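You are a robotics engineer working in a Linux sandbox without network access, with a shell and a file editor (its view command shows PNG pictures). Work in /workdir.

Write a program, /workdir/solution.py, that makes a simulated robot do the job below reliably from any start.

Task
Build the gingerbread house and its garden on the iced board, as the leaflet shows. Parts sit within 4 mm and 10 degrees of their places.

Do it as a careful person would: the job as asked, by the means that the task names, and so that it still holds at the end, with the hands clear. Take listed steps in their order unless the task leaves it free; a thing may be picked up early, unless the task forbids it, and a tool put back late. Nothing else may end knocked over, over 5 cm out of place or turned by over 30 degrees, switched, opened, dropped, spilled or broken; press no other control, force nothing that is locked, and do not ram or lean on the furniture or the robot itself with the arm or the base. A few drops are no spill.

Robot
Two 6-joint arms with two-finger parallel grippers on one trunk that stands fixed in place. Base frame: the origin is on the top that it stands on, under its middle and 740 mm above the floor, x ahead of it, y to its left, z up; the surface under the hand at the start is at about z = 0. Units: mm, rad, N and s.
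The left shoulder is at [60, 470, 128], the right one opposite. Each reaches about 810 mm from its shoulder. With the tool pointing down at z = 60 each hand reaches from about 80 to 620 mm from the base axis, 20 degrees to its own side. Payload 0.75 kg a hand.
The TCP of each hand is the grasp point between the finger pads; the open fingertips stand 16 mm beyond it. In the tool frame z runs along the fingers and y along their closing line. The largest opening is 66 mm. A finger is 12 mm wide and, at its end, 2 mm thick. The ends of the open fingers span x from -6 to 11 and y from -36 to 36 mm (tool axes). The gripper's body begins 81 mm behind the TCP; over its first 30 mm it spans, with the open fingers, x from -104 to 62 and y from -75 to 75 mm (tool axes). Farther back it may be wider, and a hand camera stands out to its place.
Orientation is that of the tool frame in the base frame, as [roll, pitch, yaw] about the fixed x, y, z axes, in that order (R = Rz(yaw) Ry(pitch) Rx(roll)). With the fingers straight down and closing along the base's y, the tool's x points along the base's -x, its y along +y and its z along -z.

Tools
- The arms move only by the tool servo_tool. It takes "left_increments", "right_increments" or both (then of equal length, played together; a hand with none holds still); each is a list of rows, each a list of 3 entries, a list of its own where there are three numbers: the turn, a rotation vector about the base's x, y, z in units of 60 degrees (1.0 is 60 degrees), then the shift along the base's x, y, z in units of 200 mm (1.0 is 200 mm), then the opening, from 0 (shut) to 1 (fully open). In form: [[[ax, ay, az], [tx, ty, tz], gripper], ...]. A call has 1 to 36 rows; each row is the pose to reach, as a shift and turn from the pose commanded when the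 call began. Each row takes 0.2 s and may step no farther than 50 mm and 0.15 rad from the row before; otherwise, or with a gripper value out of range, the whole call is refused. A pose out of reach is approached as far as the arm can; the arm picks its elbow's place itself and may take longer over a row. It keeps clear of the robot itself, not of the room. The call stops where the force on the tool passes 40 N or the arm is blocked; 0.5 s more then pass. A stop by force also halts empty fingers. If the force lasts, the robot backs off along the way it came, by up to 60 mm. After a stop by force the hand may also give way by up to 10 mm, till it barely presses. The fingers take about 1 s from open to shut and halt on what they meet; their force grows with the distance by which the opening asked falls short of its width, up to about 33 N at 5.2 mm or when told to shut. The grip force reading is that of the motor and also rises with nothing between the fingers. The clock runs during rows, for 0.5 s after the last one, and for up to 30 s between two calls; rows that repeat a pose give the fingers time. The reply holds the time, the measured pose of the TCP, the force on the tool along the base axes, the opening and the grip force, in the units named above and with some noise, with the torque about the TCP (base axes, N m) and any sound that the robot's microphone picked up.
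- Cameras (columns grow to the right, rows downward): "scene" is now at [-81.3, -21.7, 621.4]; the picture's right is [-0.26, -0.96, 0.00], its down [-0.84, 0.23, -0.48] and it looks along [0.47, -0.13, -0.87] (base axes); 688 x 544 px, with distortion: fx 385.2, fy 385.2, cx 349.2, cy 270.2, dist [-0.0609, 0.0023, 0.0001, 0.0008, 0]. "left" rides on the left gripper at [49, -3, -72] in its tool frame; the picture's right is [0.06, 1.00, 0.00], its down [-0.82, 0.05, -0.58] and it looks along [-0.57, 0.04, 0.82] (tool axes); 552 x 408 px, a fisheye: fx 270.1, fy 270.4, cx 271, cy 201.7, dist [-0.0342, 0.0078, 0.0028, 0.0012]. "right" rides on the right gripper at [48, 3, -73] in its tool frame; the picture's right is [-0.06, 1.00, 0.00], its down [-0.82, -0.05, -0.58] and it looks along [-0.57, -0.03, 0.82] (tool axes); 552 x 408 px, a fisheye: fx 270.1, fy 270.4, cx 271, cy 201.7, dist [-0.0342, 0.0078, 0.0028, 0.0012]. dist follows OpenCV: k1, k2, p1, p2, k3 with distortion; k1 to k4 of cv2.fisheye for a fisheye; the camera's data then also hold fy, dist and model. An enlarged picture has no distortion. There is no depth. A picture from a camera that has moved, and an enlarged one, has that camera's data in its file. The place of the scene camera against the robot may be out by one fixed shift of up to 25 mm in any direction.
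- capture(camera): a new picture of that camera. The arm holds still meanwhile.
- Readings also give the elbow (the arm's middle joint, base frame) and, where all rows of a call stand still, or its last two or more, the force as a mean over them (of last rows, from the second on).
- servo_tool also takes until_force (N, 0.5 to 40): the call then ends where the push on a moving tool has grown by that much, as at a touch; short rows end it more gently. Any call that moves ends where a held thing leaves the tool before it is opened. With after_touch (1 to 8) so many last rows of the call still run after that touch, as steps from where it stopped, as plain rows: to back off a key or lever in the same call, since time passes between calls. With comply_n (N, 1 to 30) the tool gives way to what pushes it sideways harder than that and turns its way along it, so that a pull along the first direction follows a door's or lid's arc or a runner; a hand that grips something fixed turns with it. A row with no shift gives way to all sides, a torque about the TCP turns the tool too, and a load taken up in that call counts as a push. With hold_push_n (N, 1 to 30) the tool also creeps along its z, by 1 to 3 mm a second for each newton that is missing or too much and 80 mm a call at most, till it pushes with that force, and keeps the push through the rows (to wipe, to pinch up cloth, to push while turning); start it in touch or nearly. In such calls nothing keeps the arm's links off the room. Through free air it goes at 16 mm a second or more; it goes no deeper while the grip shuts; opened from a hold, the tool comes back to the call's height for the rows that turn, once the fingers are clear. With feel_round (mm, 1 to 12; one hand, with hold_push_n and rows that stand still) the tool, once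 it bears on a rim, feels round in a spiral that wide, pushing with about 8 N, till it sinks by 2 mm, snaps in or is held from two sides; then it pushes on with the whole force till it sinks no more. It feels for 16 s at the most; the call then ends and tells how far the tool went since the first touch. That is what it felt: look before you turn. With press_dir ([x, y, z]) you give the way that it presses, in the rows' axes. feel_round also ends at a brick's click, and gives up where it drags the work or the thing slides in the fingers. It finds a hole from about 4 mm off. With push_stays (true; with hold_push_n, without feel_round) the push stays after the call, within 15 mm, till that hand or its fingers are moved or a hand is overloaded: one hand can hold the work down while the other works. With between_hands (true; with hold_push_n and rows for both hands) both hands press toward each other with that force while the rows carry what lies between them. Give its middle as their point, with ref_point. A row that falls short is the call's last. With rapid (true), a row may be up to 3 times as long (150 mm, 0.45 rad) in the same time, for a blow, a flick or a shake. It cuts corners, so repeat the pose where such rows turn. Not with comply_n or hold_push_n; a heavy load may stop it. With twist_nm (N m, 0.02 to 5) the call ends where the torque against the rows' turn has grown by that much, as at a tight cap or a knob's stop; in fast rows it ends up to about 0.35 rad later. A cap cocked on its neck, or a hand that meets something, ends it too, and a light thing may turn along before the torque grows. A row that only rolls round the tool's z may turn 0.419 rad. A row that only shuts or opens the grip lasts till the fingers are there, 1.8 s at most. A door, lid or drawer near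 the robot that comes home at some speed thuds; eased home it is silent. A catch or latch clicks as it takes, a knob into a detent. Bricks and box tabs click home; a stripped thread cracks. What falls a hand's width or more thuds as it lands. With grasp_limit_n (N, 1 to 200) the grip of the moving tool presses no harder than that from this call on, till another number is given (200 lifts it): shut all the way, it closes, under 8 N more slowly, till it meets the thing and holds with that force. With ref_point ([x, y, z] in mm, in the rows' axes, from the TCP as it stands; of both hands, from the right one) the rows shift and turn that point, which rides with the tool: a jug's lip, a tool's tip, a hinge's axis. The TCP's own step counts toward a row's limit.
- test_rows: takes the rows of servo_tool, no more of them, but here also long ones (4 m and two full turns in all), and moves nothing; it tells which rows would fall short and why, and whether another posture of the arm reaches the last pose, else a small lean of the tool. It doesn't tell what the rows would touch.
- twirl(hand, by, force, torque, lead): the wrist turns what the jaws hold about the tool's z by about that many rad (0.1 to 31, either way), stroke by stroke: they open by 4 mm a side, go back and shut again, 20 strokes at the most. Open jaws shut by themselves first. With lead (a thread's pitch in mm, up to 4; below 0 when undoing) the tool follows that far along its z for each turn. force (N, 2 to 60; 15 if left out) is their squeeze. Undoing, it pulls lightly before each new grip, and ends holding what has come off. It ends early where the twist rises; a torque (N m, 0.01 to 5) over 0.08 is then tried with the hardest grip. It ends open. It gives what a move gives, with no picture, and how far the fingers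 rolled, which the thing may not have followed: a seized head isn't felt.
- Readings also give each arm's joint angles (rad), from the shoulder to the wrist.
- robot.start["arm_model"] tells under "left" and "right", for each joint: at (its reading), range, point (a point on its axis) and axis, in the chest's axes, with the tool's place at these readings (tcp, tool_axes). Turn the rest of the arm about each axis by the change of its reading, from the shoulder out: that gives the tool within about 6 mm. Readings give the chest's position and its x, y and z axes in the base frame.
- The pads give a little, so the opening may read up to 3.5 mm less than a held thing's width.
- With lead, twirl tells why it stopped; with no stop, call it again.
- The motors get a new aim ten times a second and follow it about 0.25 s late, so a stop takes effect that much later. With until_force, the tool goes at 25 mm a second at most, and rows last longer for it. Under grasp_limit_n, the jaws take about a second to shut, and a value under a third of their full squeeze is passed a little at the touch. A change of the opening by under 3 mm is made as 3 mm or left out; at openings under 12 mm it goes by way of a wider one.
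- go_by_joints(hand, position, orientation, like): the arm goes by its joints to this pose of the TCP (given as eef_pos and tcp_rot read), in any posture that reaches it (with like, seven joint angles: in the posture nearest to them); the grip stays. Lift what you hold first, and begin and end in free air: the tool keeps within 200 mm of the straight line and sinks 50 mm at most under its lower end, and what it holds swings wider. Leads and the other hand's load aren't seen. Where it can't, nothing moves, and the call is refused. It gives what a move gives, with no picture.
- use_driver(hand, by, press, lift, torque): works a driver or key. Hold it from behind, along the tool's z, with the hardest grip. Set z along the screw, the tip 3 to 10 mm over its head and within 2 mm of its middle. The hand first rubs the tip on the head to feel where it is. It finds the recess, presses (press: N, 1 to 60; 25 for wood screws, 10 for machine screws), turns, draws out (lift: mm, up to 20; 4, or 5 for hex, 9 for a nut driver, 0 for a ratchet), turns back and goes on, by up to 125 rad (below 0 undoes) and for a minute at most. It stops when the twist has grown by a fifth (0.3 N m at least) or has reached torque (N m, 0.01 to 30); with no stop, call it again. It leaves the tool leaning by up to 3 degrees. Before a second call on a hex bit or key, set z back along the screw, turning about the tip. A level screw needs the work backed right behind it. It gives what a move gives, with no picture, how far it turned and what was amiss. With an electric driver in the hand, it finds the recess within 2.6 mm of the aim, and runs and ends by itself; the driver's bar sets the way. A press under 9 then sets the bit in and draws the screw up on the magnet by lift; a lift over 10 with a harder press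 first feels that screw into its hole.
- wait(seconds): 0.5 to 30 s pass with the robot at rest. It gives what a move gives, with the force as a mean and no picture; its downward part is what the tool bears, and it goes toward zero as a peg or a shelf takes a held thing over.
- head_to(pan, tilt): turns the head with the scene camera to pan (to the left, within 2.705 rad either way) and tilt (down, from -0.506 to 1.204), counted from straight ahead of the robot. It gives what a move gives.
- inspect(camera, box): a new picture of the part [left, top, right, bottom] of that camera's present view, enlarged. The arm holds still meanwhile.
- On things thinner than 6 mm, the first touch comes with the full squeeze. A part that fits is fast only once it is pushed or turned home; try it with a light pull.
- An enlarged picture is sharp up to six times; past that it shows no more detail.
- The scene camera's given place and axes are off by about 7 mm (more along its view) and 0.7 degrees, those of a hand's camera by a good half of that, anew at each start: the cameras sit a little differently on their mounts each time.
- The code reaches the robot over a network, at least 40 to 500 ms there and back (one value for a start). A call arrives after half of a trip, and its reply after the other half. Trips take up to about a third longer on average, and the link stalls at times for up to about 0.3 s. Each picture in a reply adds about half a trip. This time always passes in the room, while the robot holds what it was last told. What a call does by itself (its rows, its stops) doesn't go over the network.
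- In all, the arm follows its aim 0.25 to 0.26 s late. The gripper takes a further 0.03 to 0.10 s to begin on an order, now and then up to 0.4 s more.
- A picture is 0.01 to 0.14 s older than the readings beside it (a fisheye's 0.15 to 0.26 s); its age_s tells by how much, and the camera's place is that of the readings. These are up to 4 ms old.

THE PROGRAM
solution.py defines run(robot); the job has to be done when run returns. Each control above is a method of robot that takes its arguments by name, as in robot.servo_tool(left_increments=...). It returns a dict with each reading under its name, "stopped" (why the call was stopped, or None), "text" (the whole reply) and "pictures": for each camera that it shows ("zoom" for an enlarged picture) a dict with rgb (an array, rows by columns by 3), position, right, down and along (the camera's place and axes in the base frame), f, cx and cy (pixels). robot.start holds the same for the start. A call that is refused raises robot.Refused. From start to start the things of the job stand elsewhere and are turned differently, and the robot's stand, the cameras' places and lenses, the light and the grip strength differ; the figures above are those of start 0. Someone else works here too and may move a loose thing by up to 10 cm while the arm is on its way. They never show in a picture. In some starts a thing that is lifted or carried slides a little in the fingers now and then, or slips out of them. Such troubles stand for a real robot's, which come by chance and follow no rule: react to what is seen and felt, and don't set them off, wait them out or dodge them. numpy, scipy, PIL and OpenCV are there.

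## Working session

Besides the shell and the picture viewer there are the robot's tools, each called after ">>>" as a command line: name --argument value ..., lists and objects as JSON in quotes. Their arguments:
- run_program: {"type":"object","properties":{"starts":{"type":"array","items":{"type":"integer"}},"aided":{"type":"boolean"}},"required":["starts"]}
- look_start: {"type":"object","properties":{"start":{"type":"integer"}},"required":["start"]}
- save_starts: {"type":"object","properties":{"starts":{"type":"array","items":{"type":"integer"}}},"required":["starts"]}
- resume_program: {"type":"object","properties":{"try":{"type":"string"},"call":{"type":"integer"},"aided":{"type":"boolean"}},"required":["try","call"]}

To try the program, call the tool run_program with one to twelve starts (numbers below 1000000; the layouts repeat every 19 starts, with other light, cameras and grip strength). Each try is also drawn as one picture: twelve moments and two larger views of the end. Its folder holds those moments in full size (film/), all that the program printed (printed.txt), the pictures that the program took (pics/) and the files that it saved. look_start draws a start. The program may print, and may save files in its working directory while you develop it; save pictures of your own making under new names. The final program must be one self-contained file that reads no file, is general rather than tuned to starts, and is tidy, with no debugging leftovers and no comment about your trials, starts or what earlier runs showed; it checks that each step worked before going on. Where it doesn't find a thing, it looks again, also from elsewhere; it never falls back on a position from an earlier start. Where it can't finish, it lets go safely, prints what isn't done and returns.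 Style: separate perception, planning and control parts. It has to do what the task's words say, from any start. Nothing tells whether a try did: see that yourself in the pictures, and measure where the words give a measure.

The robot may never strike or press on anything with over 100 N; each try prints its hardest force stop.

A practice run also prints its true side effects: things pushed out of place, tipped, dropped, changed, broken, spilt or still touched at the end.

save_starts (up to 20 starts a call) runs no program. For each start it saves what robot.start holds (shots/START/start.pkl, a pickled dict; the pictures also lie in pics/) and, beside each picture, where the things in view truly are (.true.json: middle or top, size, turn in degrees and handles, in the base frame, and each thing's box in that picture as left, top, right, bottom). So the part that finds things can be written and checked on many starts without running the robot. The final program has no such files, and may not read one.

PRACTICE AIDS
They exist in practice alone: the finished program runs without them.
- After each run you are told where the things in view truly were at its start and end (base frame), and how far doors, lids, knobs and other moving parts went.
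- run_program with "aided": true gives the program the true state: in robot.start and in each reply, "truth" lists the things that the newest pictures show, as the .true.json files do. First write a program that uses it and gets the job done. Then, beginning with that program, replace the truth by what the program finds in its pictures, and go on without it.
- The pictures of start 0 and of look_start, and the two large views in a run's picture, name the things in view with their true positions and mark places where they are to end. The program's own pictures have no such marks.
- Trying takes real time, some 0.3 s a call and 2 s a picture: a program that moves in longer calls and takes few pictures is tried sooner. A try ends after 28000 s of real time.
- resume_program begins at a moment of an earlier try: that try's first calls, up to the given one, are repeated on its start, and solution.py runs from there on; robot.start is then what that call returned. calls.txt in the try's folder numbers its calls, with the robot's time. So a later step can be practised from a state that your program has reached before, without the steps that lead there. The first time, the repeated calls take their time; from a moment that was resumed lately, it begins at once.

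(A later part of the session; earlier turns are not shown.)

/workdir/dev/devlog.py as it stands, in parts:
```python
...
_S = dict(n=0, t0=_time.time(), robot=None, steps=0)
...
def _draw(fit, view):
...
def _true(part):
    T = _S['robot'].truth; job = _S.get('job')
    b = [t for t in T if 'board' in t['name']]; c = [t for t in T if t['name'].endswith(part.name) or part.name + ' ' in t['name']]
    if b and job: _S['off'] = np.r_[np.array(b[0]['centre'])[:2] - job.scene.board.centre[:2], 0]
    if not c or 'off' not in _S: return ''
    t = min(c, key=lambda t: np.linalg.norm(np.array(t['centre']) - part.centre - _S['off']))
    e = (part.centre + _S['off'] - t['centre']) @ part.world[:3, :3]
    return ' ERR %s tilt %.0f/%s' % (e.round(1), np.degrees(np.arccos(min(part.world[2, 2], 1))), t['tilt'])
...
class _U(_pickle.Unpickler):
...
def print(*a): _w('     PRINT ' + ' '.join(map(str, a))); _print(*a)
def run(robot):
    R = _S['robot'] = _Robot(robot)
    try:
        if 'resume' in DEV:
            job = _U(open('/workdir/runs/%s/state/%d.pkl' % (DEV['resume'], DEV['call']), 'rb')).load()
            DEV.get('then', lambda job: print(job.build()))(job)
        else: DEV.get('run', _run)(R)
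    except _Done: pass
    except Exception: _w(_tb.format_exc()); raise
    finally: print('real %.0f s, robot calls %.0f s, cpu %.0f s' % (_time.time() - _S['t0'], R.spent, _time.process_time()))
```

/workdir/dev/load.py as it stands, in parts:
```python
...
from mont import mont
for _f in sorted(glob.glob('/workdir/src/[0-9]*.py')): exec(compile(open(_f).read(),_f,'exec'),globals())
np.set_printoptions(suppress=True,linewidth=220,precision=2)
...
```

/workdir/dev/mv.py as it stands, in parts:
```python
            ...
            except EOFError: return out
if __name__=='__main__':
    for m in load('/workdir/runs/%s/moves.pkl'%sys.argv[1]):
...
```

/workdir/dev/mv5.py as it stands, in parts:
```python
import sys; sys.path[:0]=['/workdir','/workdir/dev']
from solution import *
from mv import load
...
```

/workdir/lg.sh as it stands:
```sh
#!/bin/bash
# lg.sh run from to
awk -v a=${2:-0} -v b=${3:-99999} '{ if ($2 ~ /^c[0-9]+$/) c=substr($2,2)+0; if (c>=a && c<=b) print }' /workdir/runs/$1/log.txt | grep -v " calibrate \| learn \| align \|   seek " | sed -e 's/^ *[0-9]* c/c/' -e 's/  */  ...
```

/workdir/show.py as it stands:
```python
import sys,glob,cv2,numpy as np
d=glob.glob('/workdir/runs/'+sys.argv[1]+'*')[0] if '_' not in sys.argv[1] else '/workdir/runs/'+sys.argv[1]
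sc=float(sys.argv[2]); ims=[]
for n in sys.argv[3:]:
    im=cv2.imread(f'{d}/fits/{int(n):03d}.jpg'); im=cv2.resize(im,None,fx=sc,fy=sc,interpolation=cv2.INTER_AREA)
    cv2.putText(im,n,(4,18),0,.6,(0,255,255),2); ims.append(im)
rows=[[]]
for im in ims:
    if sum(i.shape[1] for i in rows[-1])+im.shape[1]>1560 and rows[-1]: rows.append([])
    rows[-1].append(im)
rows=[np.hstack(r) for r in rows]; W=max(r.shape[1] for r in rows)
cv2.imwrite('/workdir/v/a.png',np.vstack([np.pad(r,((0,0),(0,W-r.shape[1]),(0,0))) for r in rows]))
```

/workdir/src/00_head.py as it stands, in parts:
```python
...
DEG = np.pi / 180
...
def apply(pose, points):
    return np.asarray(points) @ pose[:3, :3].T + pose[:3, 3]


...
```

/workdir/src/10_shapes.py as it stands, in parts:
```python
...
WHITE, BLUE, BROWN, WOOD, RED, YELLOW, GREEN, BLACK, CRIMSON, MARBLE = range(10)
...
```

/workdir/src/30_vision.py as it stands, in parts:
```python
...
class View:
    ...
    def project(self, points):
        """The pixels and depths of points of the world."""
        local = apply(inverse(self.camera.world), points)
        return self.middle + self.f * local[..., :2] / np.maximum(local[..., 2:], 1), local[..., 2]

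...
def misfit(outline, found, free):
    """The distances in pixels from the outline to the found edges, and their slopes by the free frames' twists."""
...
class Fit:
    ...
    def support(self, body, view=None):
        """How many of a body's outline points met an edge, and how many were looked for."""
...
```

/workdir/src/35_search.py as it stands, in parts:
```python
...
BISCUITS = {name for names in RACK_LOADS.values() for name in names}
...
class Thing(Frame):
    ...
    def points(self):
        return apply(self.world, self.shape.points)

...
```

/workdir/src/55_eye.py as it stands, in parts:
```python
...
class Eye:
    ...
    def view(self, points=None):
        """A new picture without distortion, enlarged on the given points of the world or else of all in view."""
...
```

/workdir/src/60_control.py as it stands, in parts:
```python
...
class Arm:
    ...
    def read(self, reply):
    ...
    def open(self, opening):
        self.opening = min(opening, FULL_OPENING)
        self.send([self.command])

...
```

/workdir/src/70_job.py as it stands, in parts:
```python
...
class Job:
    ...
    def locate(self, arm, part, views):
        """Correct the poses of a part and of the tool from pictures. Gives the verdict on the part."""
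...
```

View /workdir/v/a.png

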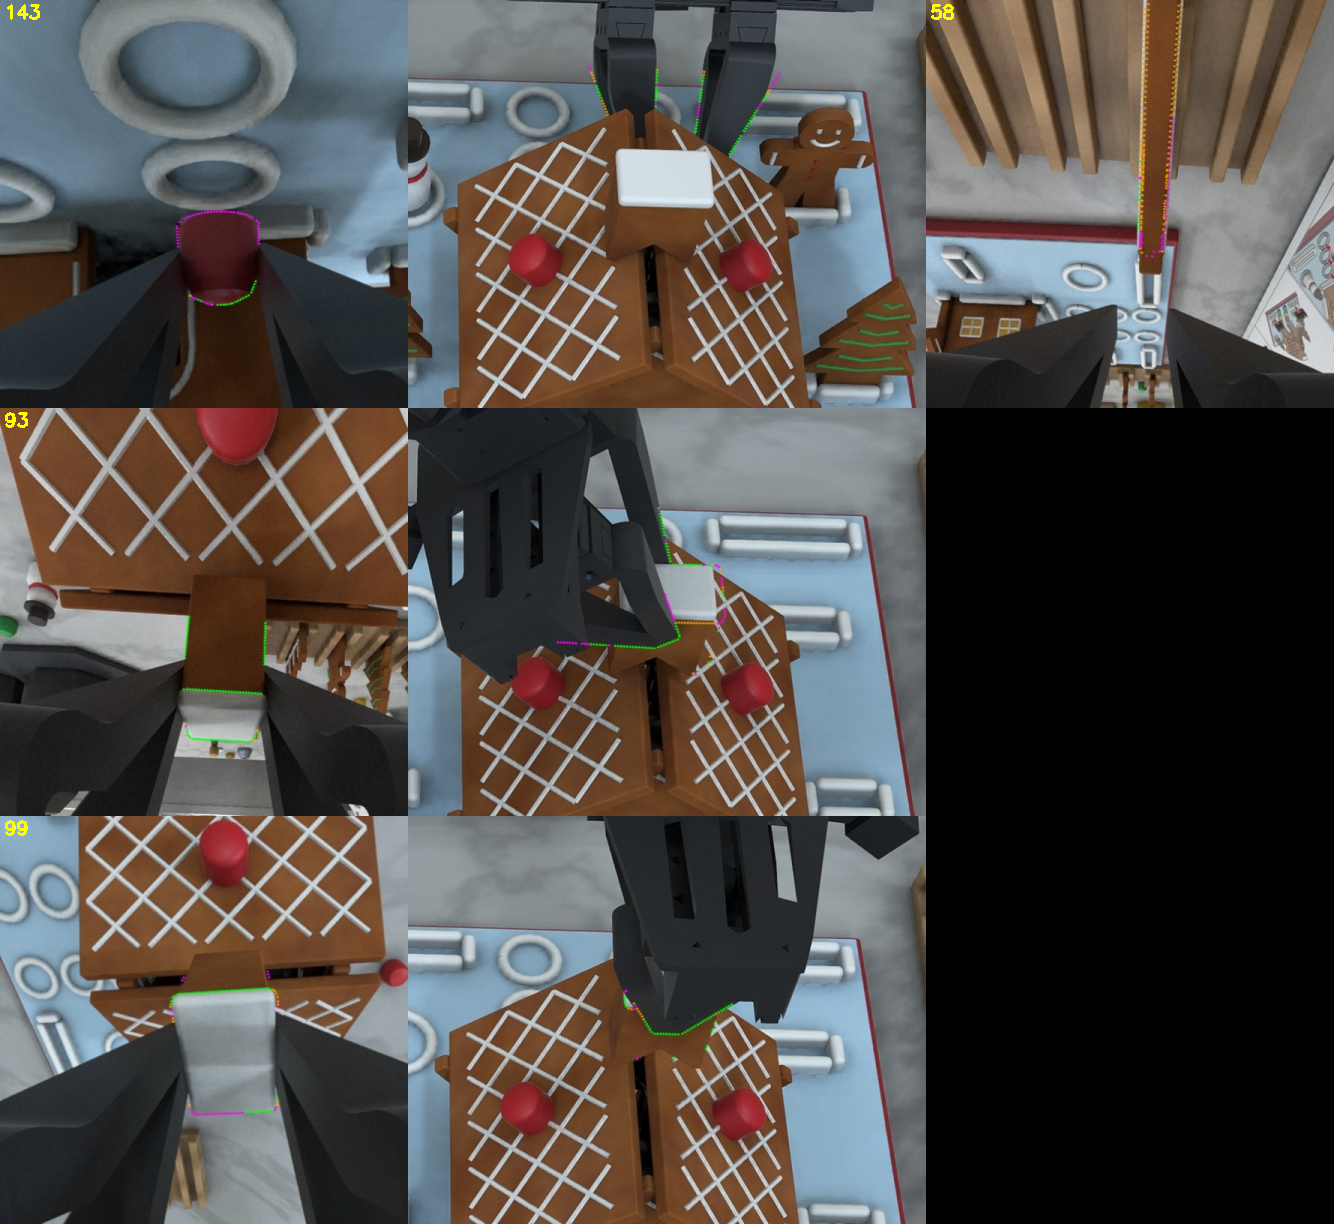

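```bash
cd /workdir && ./lg.sh 017_start1 60 130 200 | grep "False\|PRINT" | head -20; python show.py 017_start1 0.75 33 36 44 52 54 56
```

```text
c65 locate window gable False [-0.7 -1.1 0.1 -0.9 0. 0.2] corr [0.4 0.1 0.4 -0. -0. 0.] #33 134/258 ERR [-1.2 -0.4 -0.7] tilt 0/0
 PRINT window gable: the window gable isn't where it was
 PRINT window gable: the board isn't where it was
c96 locate wall False [-0.5 -0.1 -0. 0.1 -0. 0.] corr [0.1 -0. -0.2 0. -0. 0.] #44 69/142 ERR [-1.3 -0.5 -1.2] tilt 1/0
 PRINT left wall: the wall isn't where it was
c117 locate wall False [0.1 -0.3 0.1 -0.4 0. 0.7] corr [0.2 -0.2 0.5 0.2 0. -0.] #52 58/150 | 5/11 0/0 0/0 ERR [-0. -0.6 -1.3] tilt 0/0
 PRINT left wall: the wall didn't stay
c122 locate wall False [-4.5 -0.2 0.1 0.2 0. -1.3] corr [0.8 -0.1 0.3 -0. 0.1 -0.1] #54 90/241 ERR [-5.1 -0.8 -1.] tilt 0/0
 PRINT right wall: the wall isn't where it was
c127 locate wall False [-0.6 -0.2 -0. -1.6 -0. 0.9] corr [-0.2 0.1 0.1 0. -0. 0.] #56 77/189 ERR [-1.3 0.3 -1.1] tilt 2/0
 PRINT right wall: the wall isn't where it was
```

View /workdir/v/a.png

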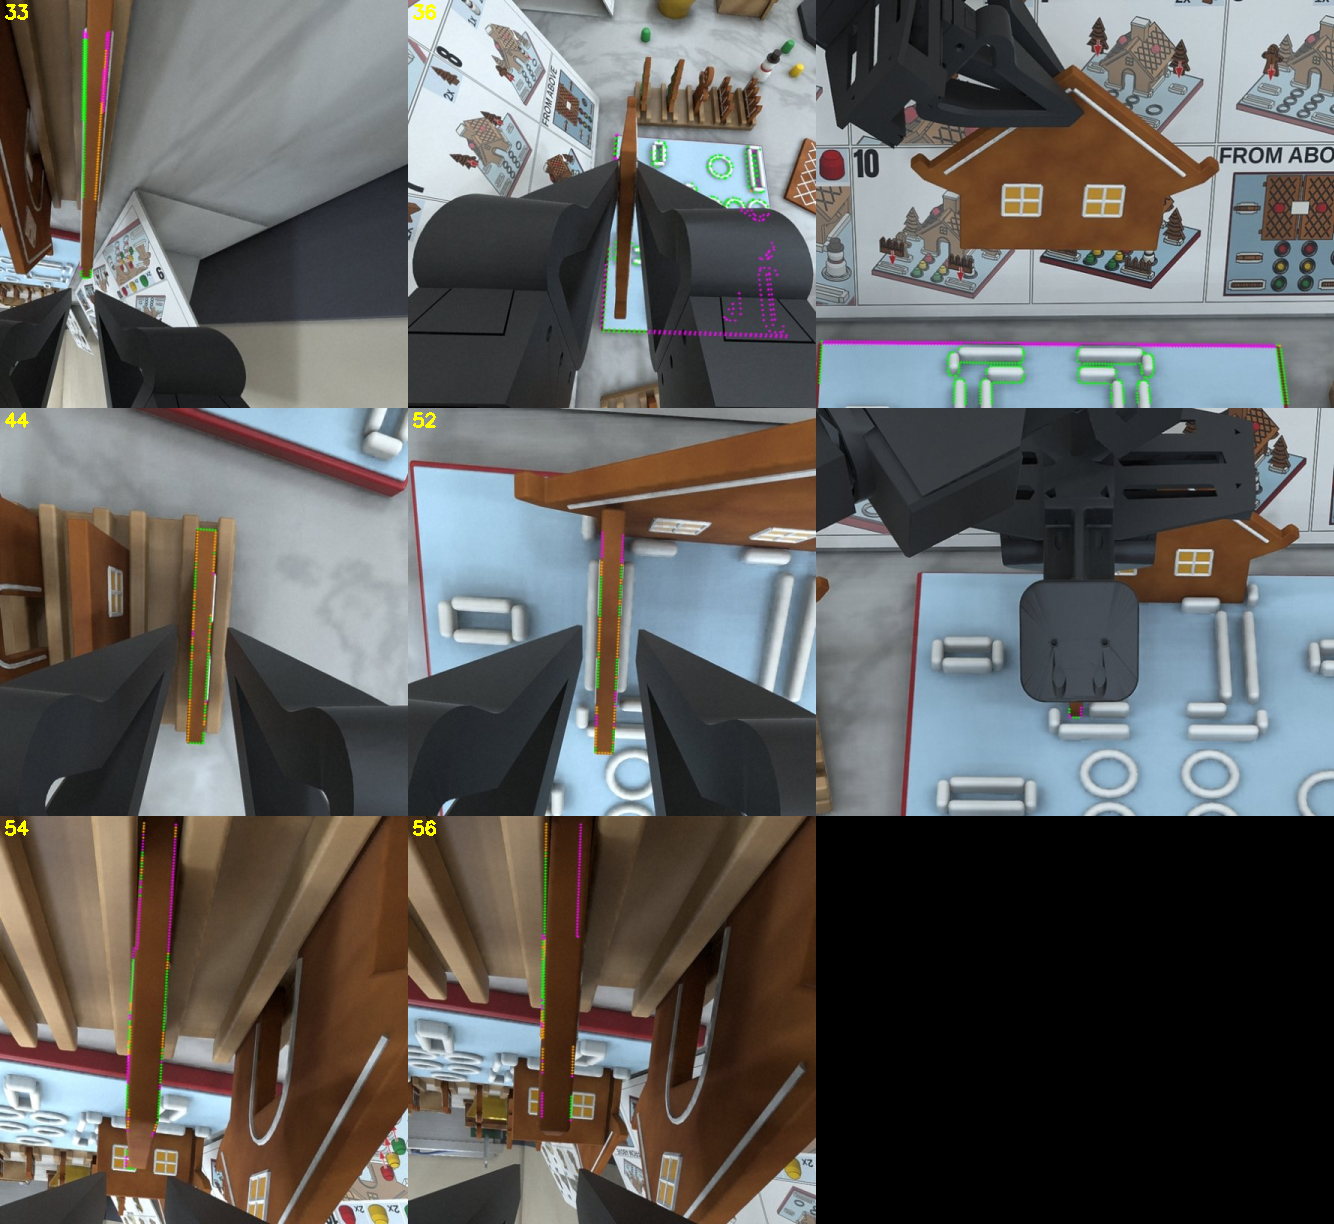

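```bash
cd /workdir && cat > dev/rp.py <<'EOF'
"""replay locate on saved shots: python dev/rp.py mode run[:n,n] ..."""
import sys, glob, os, types, pickle
src=''.join(open(f).read() for f in sorted(glob.glob('/workdir/src/[0-9]*.py')))+open('/workdir/dev/devlog.py').read()
M=types.ModuleType('solution'); sys.modules['solution']=M; M.DEV={}
exec(compile(src,'solution','exec'),M.__dict__); globals().update({k:v for k,v in M.__dict__.items() if not k.startswith('__') and k!='print'})
last={}
def LOG(tag,*a,fit=None,**k):
    last[tag.strip()]=(a,fit)
M.LOG=LOG
class R: truth=[]
M._S['robot']=R
def load(f):
    job,arm,part,views,truth=M._U(open(f,'rb')).load(); R.truth=truth; M._S['job']=job
    return job,arm,part,views
def shots(specs):
    for s in specs:
        run,_,ns=s.partition(':')
        for d in sorted(glob.glob('/workdir/runs/'+run)):
            for f in ([f'{d}/shots/{int(n):03d}.pkl' for n in ns.split(',')] if ns else sorted(glob.glob(d+'/shots/*.pkl'))):
                yield os.path.basename(d).replace('start','')+':'+f[-7:-4],f
def mont(ims,sc=0.75):
    ims=[cv2.resize(im,None,fx=sc,fy=sc,interpolation=cv2.INTER_AREA) for im in ims]; rows=[[]]
    for im in ims:
        if sum(i.shape[1] for i in rows[-1])+im.shape[1]>1560 and rows[-1]: rows.append([])
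        rows[-1].append(im)
    rows=[np.hstack(r) for r in rows]; W=max(r.shape[1] for r in rows)
    cv2.imwrite('/workdir/v/a.png',np.vstack([np.pad(r,((0,0),(0,W-r.shape[1]),(0,0))) for r in rows]))
def pic(fit,name):
    im=np.hstack([M._draw(fit,v) for v,_ in fit.sights]); cv2.putText(im,name,(4,22),0,.8,(0,255,255),2); return im
U=np.repeat([1,DEG],3)
if __name__=='__main__':
    mode=sys.argv[1]; ims=[]; shares=[]
    for name,f in shots(sys.argv[2:]):
        job,arm,part,views=load(f); held=part.parent in [a.tool for a in job.arms]; p0=part.pose.copy()
        seen=job.locate(arm,part,views); fit=last['locate'][1]
        sup=[fit.support(part,v) for v in views]; dep=last['locate'][0][2]
        shares.append([m/max(s,1) if s>=20 else np.nan for m,s in sup]+[np.nan]*(2-len(sup)))
        odd=seen is not True or np.abs(dep[:3]).max()>2.2 or np.nanmin(shares[-1])<0.65
        if mode!='odd' or odd: print(name,part.name,'held' if held else 'rest',seen,dep,last['seek'][0][0],' '.join('%d/%d'%s for s in sup),M._true(part))
        if mode=='pic': ims.append(pic(fit,name))
    print('n',len(shares),'quantiles',np.nanpercentile(shares,[2,10,50],axis=0).T.round(2).tolist())
    if ims: mont(ims)
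EOF
time python dev/rp.py odd '017_*' 2>&1 | grep -v Warn | cut -c1-170 | tail -75
```

```text
017_0:050 wall rest True [ 0.   1.5  0.   0.8  0.  -0.1] [107, 100] 107/167  ERR [-0.7 -1.1 -1.1] tilt 2/0
017_0:054 wall held True [-0.3  0.1 -0.6  0.1  0.4 -0.1] [224, 208] 60/76 74/171  ERR [-0.3 -0.5 -0.1] tilt 1/0
017_0:056 wall rest True [ 0.1 -0.3  0.1  0.7  0.   0.1] [314, 301] 58/127 94/163  ERR [-0.2 -0.4 -1. ] tilt 1/0
017_0:058 door gable rest False [-11.   -0.8   0.   -0.7  -0.   -0.4] [4, 5] 71/240  ERR [-1.2 -2.  -1. ] tilt 0/0
017_0:091 chimney held True [0.4 0.7 0.8 0.5 0.2 0.5] [185, 175] 82/105 62/102  ERR [ 0.7  0.3 -1.8] tilt 0/1
017_0:093 chimney held True [ 3.6 -0.5 -1.  -0.1 -0.9 -0.1] [139, 140] 85/89 13/53  ERR [ 3.5 -0.5 -0.4] tilt 1/0
017_0:095 chimney rest True [ 0.2  2.1  2.6 -0.4  0.7 -0.6] [201, 168] 121/147 45/50  ERR [ 0.8  0.5 -1. ] tilt 1/0
017_0:099 chimney held False [ 0.6 -0.1 -0.1 -0.1 -0.6  0.1] [93, 79] 45/91 12/17  ERR [-0.7 -0.3 -0. ] tilt 0/0
017_0:101 chimney held True [-0.  -0.4  0.4 -0.6 -0.  -0.7] [102, 84] 47/86 22/28  ERR [0.3 0.6 0.5] tilt 1/0
017_0:103 chimney held True [ 0.5  0.1 -0.2 -0.1 -0.5  0.4] [88, 67] 51/89 15/20  ERR [ 0.4 -0.5  0.8] tilt 0/0
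017_0:105 chimney rest True [-0.1 -0.   3.  -1.1  0.1  0. ] [165, 153] 39/158 68/73  ERR [ 0.3 -0.4 -0.7] tilt 1/0
017_0:107 tree rest True [-0.5 -0.5  0.   0.1 -0.   1.5] [86, 68] 86/153  ERR [-1.9  1.7 -0.9] tilt 0/0
017_0:109 tree held True [ 0.4 -0.4 -1.1 -0.2  0.3  0.2] [368, 350] 55/141 305/317  ERR [ 1.1  2.2 -1.9] tilt 0/0
017_0:111 tree held True [ 0.   0.1 -0.6  0.1 -0.1  0.2] [300, 286] 52/138 248/282  ERR [ 0.4  1.3 -0.7] tilt 0/0
017_0:113 tree rest True [ 1.  -0.8  0.2  0.  -0.1 -0.1] [433, 416] 104/231 301/316  ERR [ 0.9  1.5 -1. ] tilt 0/0
017_0:115 tree rest True [-0.7 -0.3  0.   0.4  0.   1.2] [99, 94] 99/160  ERR [-2.1  1.8 -0.9] tilt 1/0
017_0:119 tree held True [ 0.   0.4 -2.1  0.4  0.3 -0.1] [217, 209] 64/127 153/204  ERR [ 0.   0.8 -0.2] tilt 1/1
017_0:121 tree rest True [-0.4 -0.1  0.4 -0.1 -0.   0.1] [370, 346] 65/154 297/311  ERR [-0.6  1.2 -0.9] tilt 0/0
017_0:125 snowman held True [ 0.2 -0.2  0.4 -0.2 -0.3 -0.2] [184, 167] 22/50 70/92  ERR [-0.   1.3  0.9] tilt 0/0
017_0:127 snowman held True [-0.   0.6 -0.7 -0.2 -0.2 -0.4] [131, 121] 74/134 38/44  ERR [0.1 1.2 0.3] tilt 0/1
017_0:129 snowman rest True [ 1.2 -0.3  1.5  0.  -0.2 -1. ] [257, 247] 121/195 97/105  ERR [ 0.4  0.4 -0.1] tilt 0/0
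017_0:131 man rest True [-0.5 -1.1 -0.  -0.   0.1  0.6] [104, 98] 104/164  ERR [-0.9  1.5 -0.5] tilt 0/0
017_0:135 man held True [ 0.2 -0.1 -0.7 -0.   0.2 -0. ] [153, 145] 48/94 101/128  ERR [ 0.3 -0.8 -0. ] tilt 0/0
017_0:137 man rest True [-1.   1.2  0.4  0.8 -0.2  0.4] [215, 209] 82/144 97/120  ERR [ 0.5 -1.  -0.4] tilt 1/0
017_0:141 red gumdrop held True [0.3 0.6 0.4 0.1 0.2 0.2] [181, 174] 11/34 40/40  ERR [-0.2  0.5  0. ] tilt 7/7
017_0:143 red gumdrop held False [-0.2 -0.1  0.2 -0.5 -0.4 -0. ] [68, 66] 18/71 0/0  ERR [0.1 1.6 0.7] tilt 1/0
017_0:145 red gumdrop held True [-0.2 -0.1  0.  -0.2 -0.2  0.2] [178, 170] 11/36 40/41  ERR [-0.8  0.   0.7] tilt 7/7
017_0:147 red gumdrop held False [-0.2 -0.2  0.2 -0.6 -0.3 -0.1] [62, 57] 22/68 0/0  ERR [0.2 0.5 0.9] tilt 1/0
017_0:149 red gumdrop held True [ 0.1  0.1  0.2 -0.1 -0.1  0.2] [182, 174] 13/38 42/42  ERR [-0.2  1.  -0.1] tilt 7/7
017_0:151 red gumdrop held False [-0.1 -0.2  0.1 -0.9 -0.5 -0.1] [68, 62] 26/74 0/0  ERR [0.1 0.8 0.8] tilt 1/0
017_0:153 red gumdrop held True [ 0.  -0.1  0.  -0.2 -0.3  0. ] [187, 178] 16/41 42/43  ERR [-0.5  0.8  0.6] tilt 7/7
017_0:155 red gumdrop held False [-0.2 -0.1  0.2 -0.6 -0.4 -0. ] [62, 60] 25/68 0/0  ERR [0.  0.9 1. ] tilt 1/1
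017_0:157 red gumdrop held True [ 0.1  0.   0.1 -0.1 -0.2  0.2] [191, 180] 17/39 40/43  ERR [0.  0.5 0.4] tilt 7/7
017_0:159 red gumdrop held False [-0.2 -0.1  0.1 -0.5 -0.3 -0. ] [61, 58] 26/72 0/0  ERR [0.9 0.7 1.5] tilt 1/1
017_0:161 red gumdrop held True [-0.2 -0.1 -0.   0.   0.   0.2] [181, 171] 14/40 43/44  ERR [-0.4  0.7  0.4] tilt 7/7
017_0:163 red gumdrop held False [-0.2 -0.2  0.2 -0.6 -0.4 -0. ] [61, 56] 21/72 0/0  ERR [0.6 0.7 0.8] tilt 1/1
017_0:165 red gumdrop held True [ 0.3  0.2  0.2  0.  -0.1  0.2] [188, 177] 13/38 41/41  ERR [-0.2  1.1 -0.1] tilt 6/7
017_0:167 red gumdrop held False [-0.2 -0.2  0.1 -0.7 -0.4 -0. ] [60, 55] 26/69 0/0  ERR [0.4 1.7 1.5] tilt 1/1
017_1:033 window gable rest False [-0.7 -1.1  0.1 -0.9  0.   0.2] [134, 127] 29/258  ERR [-0.6 -0.2 -0.8] tilt 1/0
017_1:044 wall rest False [-0.5 -0.1 -0.   0.1 -0.   0. ] [69, 59] 49/142  ERR [-0.8 -0.4 -1.2] tilt 1/0
017_1:052 wall rest False [ 0.1 -0.3  0.1 -0.4  0.   0.7] [63, 54] 44/150 5/11  ERR [-0.1 -0.5 -1.4] tilt 0/0
017_1:054 wall rest False [-4.5 -0.2  0.1  0.2  0.  -1.3] [12, 83] 45/241  ERR [-0.7 -0.4 -1.1] tilt 0/0
017_1:056 wall rest False [-0.6 -0.2 -0.  -1.6 -0.   0.9] [77, 37] 68/189  ERR [-0.7 -0.4 -1.1] tilt 0/0
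017_1:058 wall rest False [-0.7 -0.4  0.   0.1 -0.   0.1] [29, 23] 62/119  ERR [-0.7 -0.5 -1. ] tilt 0/0
017_1:060 wall rest False [-0.4  0.2 -0.1  0.7 -0.1 -0.4] [80, 74] 66/155  ERR [-0.7 -0.5 -1. ] tilt 0/0
017_1:062 wall rest False [ 0.1 -0.1 -0.1  0.2 -0.  -0.7] [36, 30] 60/131  ERR [-0.7 -0.6 -0.9] tilt 0/0
017_1:064 wall rest False [ 0.2  0.4 -0.   0.9  0.  -0.3] [59, 55] 68/161  ERR [-0.6 -0.6 -0.9] tilt 0/0
017_1:066 wall rest False [ 0.4  1.   0.   1.   0.  -0.1] [31, 23] 45/172  ERR [-0.6 -0.6 -0.8] tilt 0/0
017_4:033 window gable rest True [-0.7 -1.2  0.1 -0.8 -0.  -0.2] [148, 107] 148/243  ERR [-1.8 -2.1 -0.7] tilt 0/0
017_4:035 window gable held True [0.9 1.4 0.2 1.  0.2 0.4] [588, 572] 69/138 468/502  ERR [-0.8  0.1 -0.6] tilt 1/0
017_4:039 window gable rest True [ 0.5 -0.1  0.1  0.5  0.  -0.1] [540, 521] 42/314 435/517  ERR [-1.1  0.  -0.8] tilt 0/0
017_4:041 wall rest True [ 0.3 -0.   0.1  0.  -0.   0.2] [69, 63] 69/121  ERR [-0.6 -0.2 -1. ] tilt 1/0
017_4:045 wall held True [-3.7  0.   3.2 -0.   1.1 -0. ] [102, 109] 116/136 0/0  ERR [-3.9 -0.2  4.1] tilt 1/2
017_4:048 wall held False [-0.4  0.  -0.4  0.   0.1 -0. ] [3, 1] 0/135 0/14  ERR [-2.6 -5.1  2.9] tilt 0/1
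017_4:050 wall held False [ 1.  -0.2 -7.5 -0.5 -3.7 -0.5] [2, 8] 0/135 0/20  ERR [-3.1 -4.5  2.3] tilt 0/0
017_4:052 wall held False [ 0.1 -0.1 -7.6 -0.  -3.  -0. ] [3, 7] 0/143 0/18  ERR [-3.2 -4.5  2.3] tilt 0/1
017_4:054 wall held False [-0.1  0.  -0.1  0.   0.  -0. ] [4, 3] 2/133 0/14  ERR [-2.8 -4.8  3. ] tilt 0/1
017_4:056 wall held False [ 0.6 -0.2 -8.7 -0.7 -4.1 -0.7] [3, 9] 0/131 0/20  ERR [-3.1 -4.3  3.1] tilt 0/1
017_4:058 wall held False [ 0.9 -0.2 -8.6 -0.6 -4.  -0.7] [1, 9] 0/133 0/20  ERR [-4.  -5.3  3.3] tilt 0/1
017_7:037 window gable held True [ 2.7  0.6 -0.7  0.5 -0.5 -0. ] [541, 520] 98/113 417/453  ERR [-0.8  0.1 -1.5] tilt 0/0
017_7:039 window gable held True [-2.9 -0.1  0.  -0.1  0.3 -0. ] [504, 483] 100/124 380/429  ERR [-1.  -0.1 -0.2] tilt 1/1
017_7:047 wall held True [ 0.3  0.2 -0.4  0.1 -0.1 -0.1] [97, 89] 70/94 27/43  ERR [1.3 0.2 1.5] tilt 0/1
017_7:049 wall rest True [-0.7  0.1  0.1 -0.  -0.1  0.1] [156, 148] 95/128 46/76  ERR [ 1.1 -0.7 -1.1] tilt 0/0
017_7:056 wall held True [-0.1 -0.2  0.2 -0.2  0.  -0. ] [85, 82] 85/146 0/0  ERR [-1.4  0.5  2.2] tilt 0/3
017_7:063 door gable held True [ 1.5  0.2  0.5 -0.  -0.5 -0. ] [381, 364] 93/145 278/299  ERR [ 0.4  0.9 -2.1] tilt 0/0
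017_7:065 door gable held True [-1.8 -0.  -0.7 -0.   0.4  0.1] [383, 375] 67/157 301/340  ERR [ 0.1  0.  -1.3] tilt 0/1
017_7:067 door gable rest True [ 0.  -0.  -0.4  0.2  0.   0.1] [425, 407] 109/224 290/360  ERR [ 0.3  0.4 -1.4] tilt 0/0
017_7:071 roof held True [ 0.5  0.4  0.4 -1.2  0.9  0.5] [747, 713] 133/235 576/676  ERR [-0.4 -0.7  0.6] tilt 40/40
017_7:073 roof held True [-0.9 -0.1 -1.  -0.3  0.2  0.7] [638, 618] 112/213 507/632  ERR [-0.9 -0.5 -0.2] tilt 40/41
017_7:085 roof held True [-0.1 -0.1  0.  -0.   0.2 -0.1] [426, 412] 346/426 80/140  ERR [-0.8  1.4  0.6] tilt 40/40
n 122 quantiles [[0.0, 0.29, 0.67], [0.0, 0.6, 0.85]]
real	1m5.806s
user	1m37.077s
sys	0m1.963s
```

```bash
cd /workdir && cat > dev/t20.py <<'EOF'
from rp import *
ims=[]
for name,f in shots(sys.argv[1:]):
    job,arm,part,views=load(f); job.locate(arm,part,views); fit=last['locate'][1]
    for o,found,w in fit.matches:
        if o.body is part and o.view is views[0]:
            e=misfit(o,found,[])[0]; d=o.view.project(apply(o.body.world,o.points))[1]
            mm=e*d/o.view.f
            for side in (-1,1):
                s=(w>0)&(np.sign(o.points[:,1])==side)&(np.abs(o.normals[:,0])>0.8)
                if s.sum()>3: print(name,part.name,'side',side,s.sum(),'err mm %.2f +- %.2f  px %.1f'%(np.median(mm[s]),mm[s].std(),np.median(e[s])),'mm/px %.2f'%np.median(d/o.view.f), 'depth %.0f'%np.median(d))
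EOF
cd dev && python t20.py 017_start1:44,52,60,64 017_start4:39,41,35 017_start0:42,44,46,56,107,109,111,131,135 017_start7:49,65,67 2>&1 | grep -v Warn
```

```text
017_1:044 wall side -1 56 err mm 0.59 +- 0.09  px 2.2 mm/px 0.27 depth 112
017_1:044 wall side 1 70 err mm 0.23 +- 0.20  px 0.9 mm/px 0.27 depth 112
017_1:052 wall side -1 55 err mm 0.32 +- 0.26  px 1.4 mm/px 0.24 depth 112
017_1:052 wall side 1 59 err mm 0.59 +- 0.24  px 2.5 mm/px 0.24 depth 112
017_1:060 wall side -1 81 err mm 0.71 +- 0.21  px 3.3 mm/px 0.22 depth 108
017_1:060 wall side 1 50 err mm 0.22 +- 0.19  px 1.0 mm/px 0.22 depth 108
017_1:064 wall side -1 65 err mm 0.73 +- 0.41  px 3.1 mm/px 0.23 depth 110
017_1:064 wall side 1 62 err mm 0.17 +- 0.31  px 0.7 mm/px 0.23 depth 110
017_4:039 window gable side -1 157 err mm 0.58 +- 0.17  px 3.0 mm/px 0.18 depth 87
017_4:039 window gable side 1 119 err mm 0.47 +- 0.12  px 2.7 mm/px 0.18 depth 87
017_4:041 wall side -1 72 err mm 0.27 +- 0.28  px 1.1 mm/px 0.26 depth 106
017_4:041 wall side 1 36 err mm 0.61 +- 0.23  px 2.1 mm/px 0.26 depth 106
017_4:035 window gable side -1 44 err mm 0.30 +- 0.11  px 1.5 mm/px 0.21 depth 56
017_4:035 window gable side 1 88 err mm 0.32 +- 0.14  px 1.4 mm/px 0.21 depth 56
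017_0:042 wall side -1 80 err mm 0.26 +- 0.07  px 1.1 mm/px 0.25 depth 105
017_0:042 wall side 1 43 err mm 0.48 +- 0.17  px 1.5 mm/px 0.25 depth 105
017_0:044 wall side -1 57 err mm 0.23 +- 0.04  px 1.1 mm/px 0.23 depth 65
017_0:044 wall side 1 51 err mm 0.46 +- 0.21  px 1.7 mm/px 0.23 depth 65
017_0:046 wall side -1 48 err mm 0.07 +- 0.02  px 0.3 mm/px 0.23 depth 64
017_0:046 wall side 1 12 err mm 0.19 +- 0.18  px 0.6 mm/px 0.23 depth 64
017_0:056 wall side -1 46 err mm -0.05 +- 0.04  px -0.2 mm/px 0.24 depth 108
017_0:056 wall side 1 6 err mm -0.05 +- 0.23  px -0.2 mm/px 0.24 depth 108
017_0:107 tree side -1 37 err mm 0.22 +- 0.19  px 1.1 mm/px 0.25 depth 143
017_0:107 tree side 1 59 err mm 0.20 +- 0.32  px 0.8 mm/px 0.25 depth 143
017_0:109 tree side -1 24 err mm -0.08 +- 0.11  px -0.3 mm/px 0.26 depth 103
017_0:109 tree side 1 28 err mm -0.06 +- 0.06  px -0.3 mm/px 0.26 depth 103
017_0:111 tree side -1 26 err mm -0.05 +- 0.11  px -0.2 mm/px 0.26 depth 105
017_0:111 tree side 1 24 err mm -0.06 +- 0.16  px -0.2 mm/px 0.26 depth 105
017_0:131 man side -1 65 err mm 0.02 +- 0.08  px 0.1 mm/px 0.22 depth 125
017_0:131 man side 1 43 err mm 0.09 +- 0.56  px 0.4 mm/px 0.22 depth 125
017_0:135 man side -1 31 err mm 0.14 +- 0.07  px 0.7 mm/px 0.21 depth 90
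017_0:135 man side 1 10 err mm -0.10 +- 0.18  px -0.4 mm/px 0.21 depth 90
017_7:049 wall side -1 26 err mm 0.33 +- 0.07  px 1.1 mm/px 0.25 depth 106
017_7:049 wall side 1 67 err mm 0.21 +- 0.06  px 1.0 mm/px 0.25 depth 106
017_7:065 door gable side -1 24 err mm 0.76 +- 0.16  px 2.8 mm/px 0.26 depth 82
017_7:065 door gable side 1 63 err mm -0.10 +- 0.11  px -0.4 mm/px 0.26 depth 82
017_7:067 door gable side -1 64 err mm 1.02 +- 0.08  px 3.6 mm/px 0.29 depth 117
017_7:067 door gable side 1 109 err mm -0.04 +- 0.11  px -0.1 mm/px 0.29 depth 117
```

```bash
cd /workdir && cat > dev/t21.py <<'EOF'
from rp import *
ims=[]
for name,f in shots(sys.argv[1:]):
    job,arm,part,views=load(f); job.locate(arm,part,views); fit=last['locate'][1]; v=views[0]
    o=[o for o,_,_ in fit.matches if o.body is part and o.view is v][0]
    px=v.project(apply(o.body.world,o.points))[0]; c=np.median(px,0).astype(int)
    x0,y0=max(c[0]-45,0),max(c[1]-110,0); im=np.zeros((220,90,3),np.uint8); cr=v.rgb[y0:y0+220,x0:x0+90,::-1]; im[:cr.shape[0],:cr.shape[1]]=cr
    im=cv2.resize(im,None,fx=4,fy=4,interpolation=cv2.INTER_CUBIC)
    for p in (px-(x0,y0)+.5)*4-.5: cv2.circle(im,tuple(p.round().astype(int)),1,(0,255,0),-1)
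    cv2.putText(im,name,(4,22),0,.8,(0,255,255),2); ims.append(im)
mont(ims,1)
EOF
cd dev && python t21.py 017_start4:39 017_start1:52 017_start0:56 017_start7:67 2>&1 | grep -v Warn
```

```text
(no output)
```

View /workdir/v/a.png

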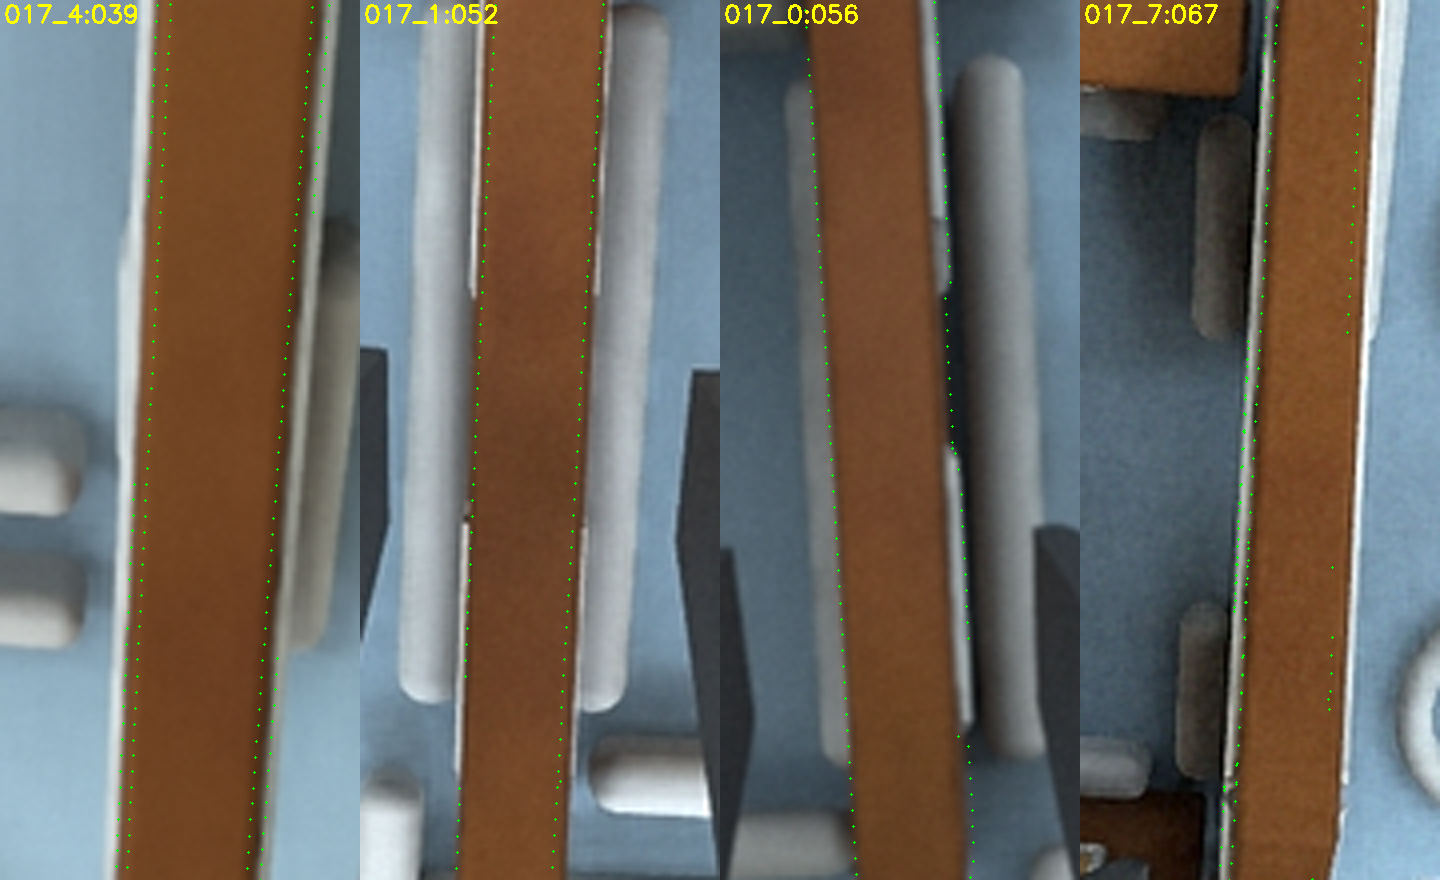

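```bash
cd /workdir && python - <<'EOF'
import json,glob
f=sorted(glob.glob('shots/*/pics/*scene*.true.json'))[0]
for t in json.load(open(f))['things'] if isinstance(json.load(open(f)),dict) and 'things' in json.load(open(f)) else json.load(open(f)):
    print({k:t[k] for k in t if k in('name','size')},end=' ')
EOF
cat > dev/t22.py <<'EOF'
from rp import *
import collections
res=collections.defaultdict(list)
for name,f in shots(sys.argv[1:]):
    job,arm,part,views=load(f)
    if part.name not in BISCUITS: continue
    job.locate(arm,part,views); fit=last['locate'][1]
    for o,found,w in fit.matches:
        if o.body is part and o.view is views[0]:
            e=misfit(o,found,[])[0]; d=o.view.project(apply(o.body.world,o.points))[1]; mm=e*d/o.view.f; r=[]
            for side in (-1,1):
                s=(w>0)&(np.sign(o.points[:,1])==side)&(np.abs(o.normals[:,0])>0.8)&(o.inside==BROWN)&(o.points[:,2]>8)
                if s.sum()>15: r.append(np.median(mm[s]))
            if len(r)==2: res[name[:5],part.name].append(round(float(sum(r)),1))
for k,v in res.items(): print(k,v)
EOF
cd dev && python t22.py '017_*' 2>&1 | grep -v Warn
```

```text
{'name': 'iced cake board', 'size': [264.0, 230.0, 22.0]} {'name': 'window gable', 'size': [148.0, 7.0, 104.0]} {'name': 'door gable', 'size': [148.0, 7.0, 104.0]} {'name': 'gingerbread wall', 'size': [77.0, 7.0, 60.0]} {'name': 'gingerbread wall', 'size': [77.0, 7.0, 60.0]} {'name': 'gingerbread roof', 'size': [82.0, 118.0, 20.0]} {'name': 'gingerbread roof', 'size': [82.0, 118.0, 20.0]} {'name': 'gingerbread chimney', 'size': [34.0, 24.0, 40.0]} {'name': 'gingerbread tree', 'size': [50.0, 7.0, 80.0]} {'name': 'gingerbread tree', 'size': [50.0, 7.0, 80.0]} {'name': 'gingerbread man', 'size': [49.0, 7.0, 68.0]} {'name': 'sugar snowman',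 'size': [25.0, 25.0, 48.0]} {'name': 'gingerbread fence', 'size': [58.0, 7.0, 38.0]} {'name': 'gingerbread fence', 'size': [58.0, 7.0, 38.0]} {'name': 'red gumdrop', 'size': [18.0, 18.0, 17.0]} {'name': 'red gumdrop', 'size': [18.0, 18.0, 17.0]} ('017_0', 'window gable') [0.9, 0.6, 0.6, 0.8]
('017_0', 'wall') [0.8, 0.7, 0.8, -0.1]
('017_0', 'door gable') [1.3, 0.8, 0.5, 0.5, 0.5, 0.5, 0.9]
('017_0', 'tree') [0.5, 0.6, 0.7]
('017_0', 'man') [0.5, 0.4]
('017_1', 'window gable') [1.2, 0.8, 0.5, 0.6, 0.9]
('017_1', 'wall') [0.8, 0.8, 0.4, 0.4, 0.9, 1.0, 1.1, 0.9, 1.1, 0.9, 1.0]
('017_4', 'window gable') [1.1, 0.6, 0.6, 1.1]
('017_4', 'wall') [0.9, 0.4, 0.1]
('017_7', 'window gable') [-0.0, 0.2, 0.3]
('017_7', 'wall') [0.3, 0.5, 0.8, 0.5]
('017_7', 'door gable') [0.9, 0.6, 0.7, 1.0]
```

```bash
cd /workdir && python - <<'EOF'
import pickle,numpy as np
f=open('runs/017_start0/truth.pkl','rb'); L=[]
while True:
    try: L.append(pickle.load(f))
    except EOFError: break
best={}
for n,T in L:
    if n>340 and n<345:
        for i,t in enumerate(T): best[t['name'],tuple(t['centre'])]=t
for k,t in best.items(): print({a:b for a,b in t.items() if a not in('box','boxes','size','handles')})
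import cv2
im=cv2.imread('runs/017_start0/film.png'); print(im.shape)
cv2.imwrite('v/a.png',im[im.shape[0]*55//100:])
EOF
```

```text
{'name': 'iced cake board', 'centre': [342.0, -131.0, 11.0], 'yaw': 87.0, 'tilt': 0, 'foot_top_z': [0.0, 22.0]}
{'name': 'window gable', 'centre': [249.0, -127.0, 66.0], 'yaw': -93.0, 'tilt': 0, 'foot_top_z': [14.0, 118.0]}
{'name': 'door gable', 'centre': [336.0, -131.0, 66.0], 'yaw': -93.0, 'tilt': 0, 'foot_top_z': [14.0, 118.0]}
{'name': 'gingerbread wall', 'centre': [289.0, -173.0, 44.0], 'yaw': -3.0, 'tilt': 0, 'foot_top_z': [14.0, 74.0]}
{'name': 'gingerbread wall', 'centre': [293.0, -86.0, 44.0], 'yaw': -3.0, 'tilt': 0, 'foot_top_z': [14.0, 74.0]}
{'name': 'gingerbread roof', 'centre': [290.0, -169.0, 98.0], 'yaw': 87.0, 'tilt': 40, 'foot_top_z': [64.0, 132.0]}
{'name': 'gingerbread roof', 'centre': [294.0, -90.0, 98.0], 'yaw': -93.0, 'tilt': 40, 'foot_top_z': [64.0, 132.0]}
{'name': 'gingerbread chimney', 'centre': [293.0, -129.0, 135.0], 'yaw': -93.0, 'tilt': 0, 'foot_top_z': [115.0, 155.0]}
{'name': 'gingerbread tree', 'centre': [286.0, -230.0, 54.0], 'yaw': -93.0, 'tilt': 0, 'foot_top_z': [14.0, 94.0]}
{'name': 'gingerbread tree', 'centre': [297.0, -28.0, 54.0], 'yaw': 87.0, 'tilt': 0, 'foot_top_z': [14.0, 94.0]}
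{'name': 'gingerbread man', 'centre': [379.0, -222.0, 48.0], 'yaw': 87.0, 'tilt': 0, 'foot_top_z': [14.0, 83.0]}
{'name': 'sugar snowman', 'centre': [388.0, -44.0, 38.0], 'yaw': -58.0, 'tilt': 0, 'foot_top_z': [14.0, 62.0]}
{'name': 'gingerbread fence', 'centre': [307.0, -321.0, 29.0], 'yaw': -95.0, 'tilt': 0, 'foot_top_z': [10.0, 48.0]}
{'name': 'gingerbread fence', 'centre': [349.0, -325.0, 29.0], 'yaw': -95.0, 'tilt': 0, 'foot_top_z': [10.0, 48.0]}
{'name': 'red gumdrop', 'centre': [212.0, -531.0, 9.0], 'yaw': -11.0, 'tilt': 0, 'foot_top_z': [0.0, 17.0]}
{'name': 'red gumdrop', 'centre': [179.0, -83.0, 9.0], 'yaw': -99.0, 'tilt': 0, 'foot_top_z': [0.0, 17.0]}
(1000, 1280, 3)
```

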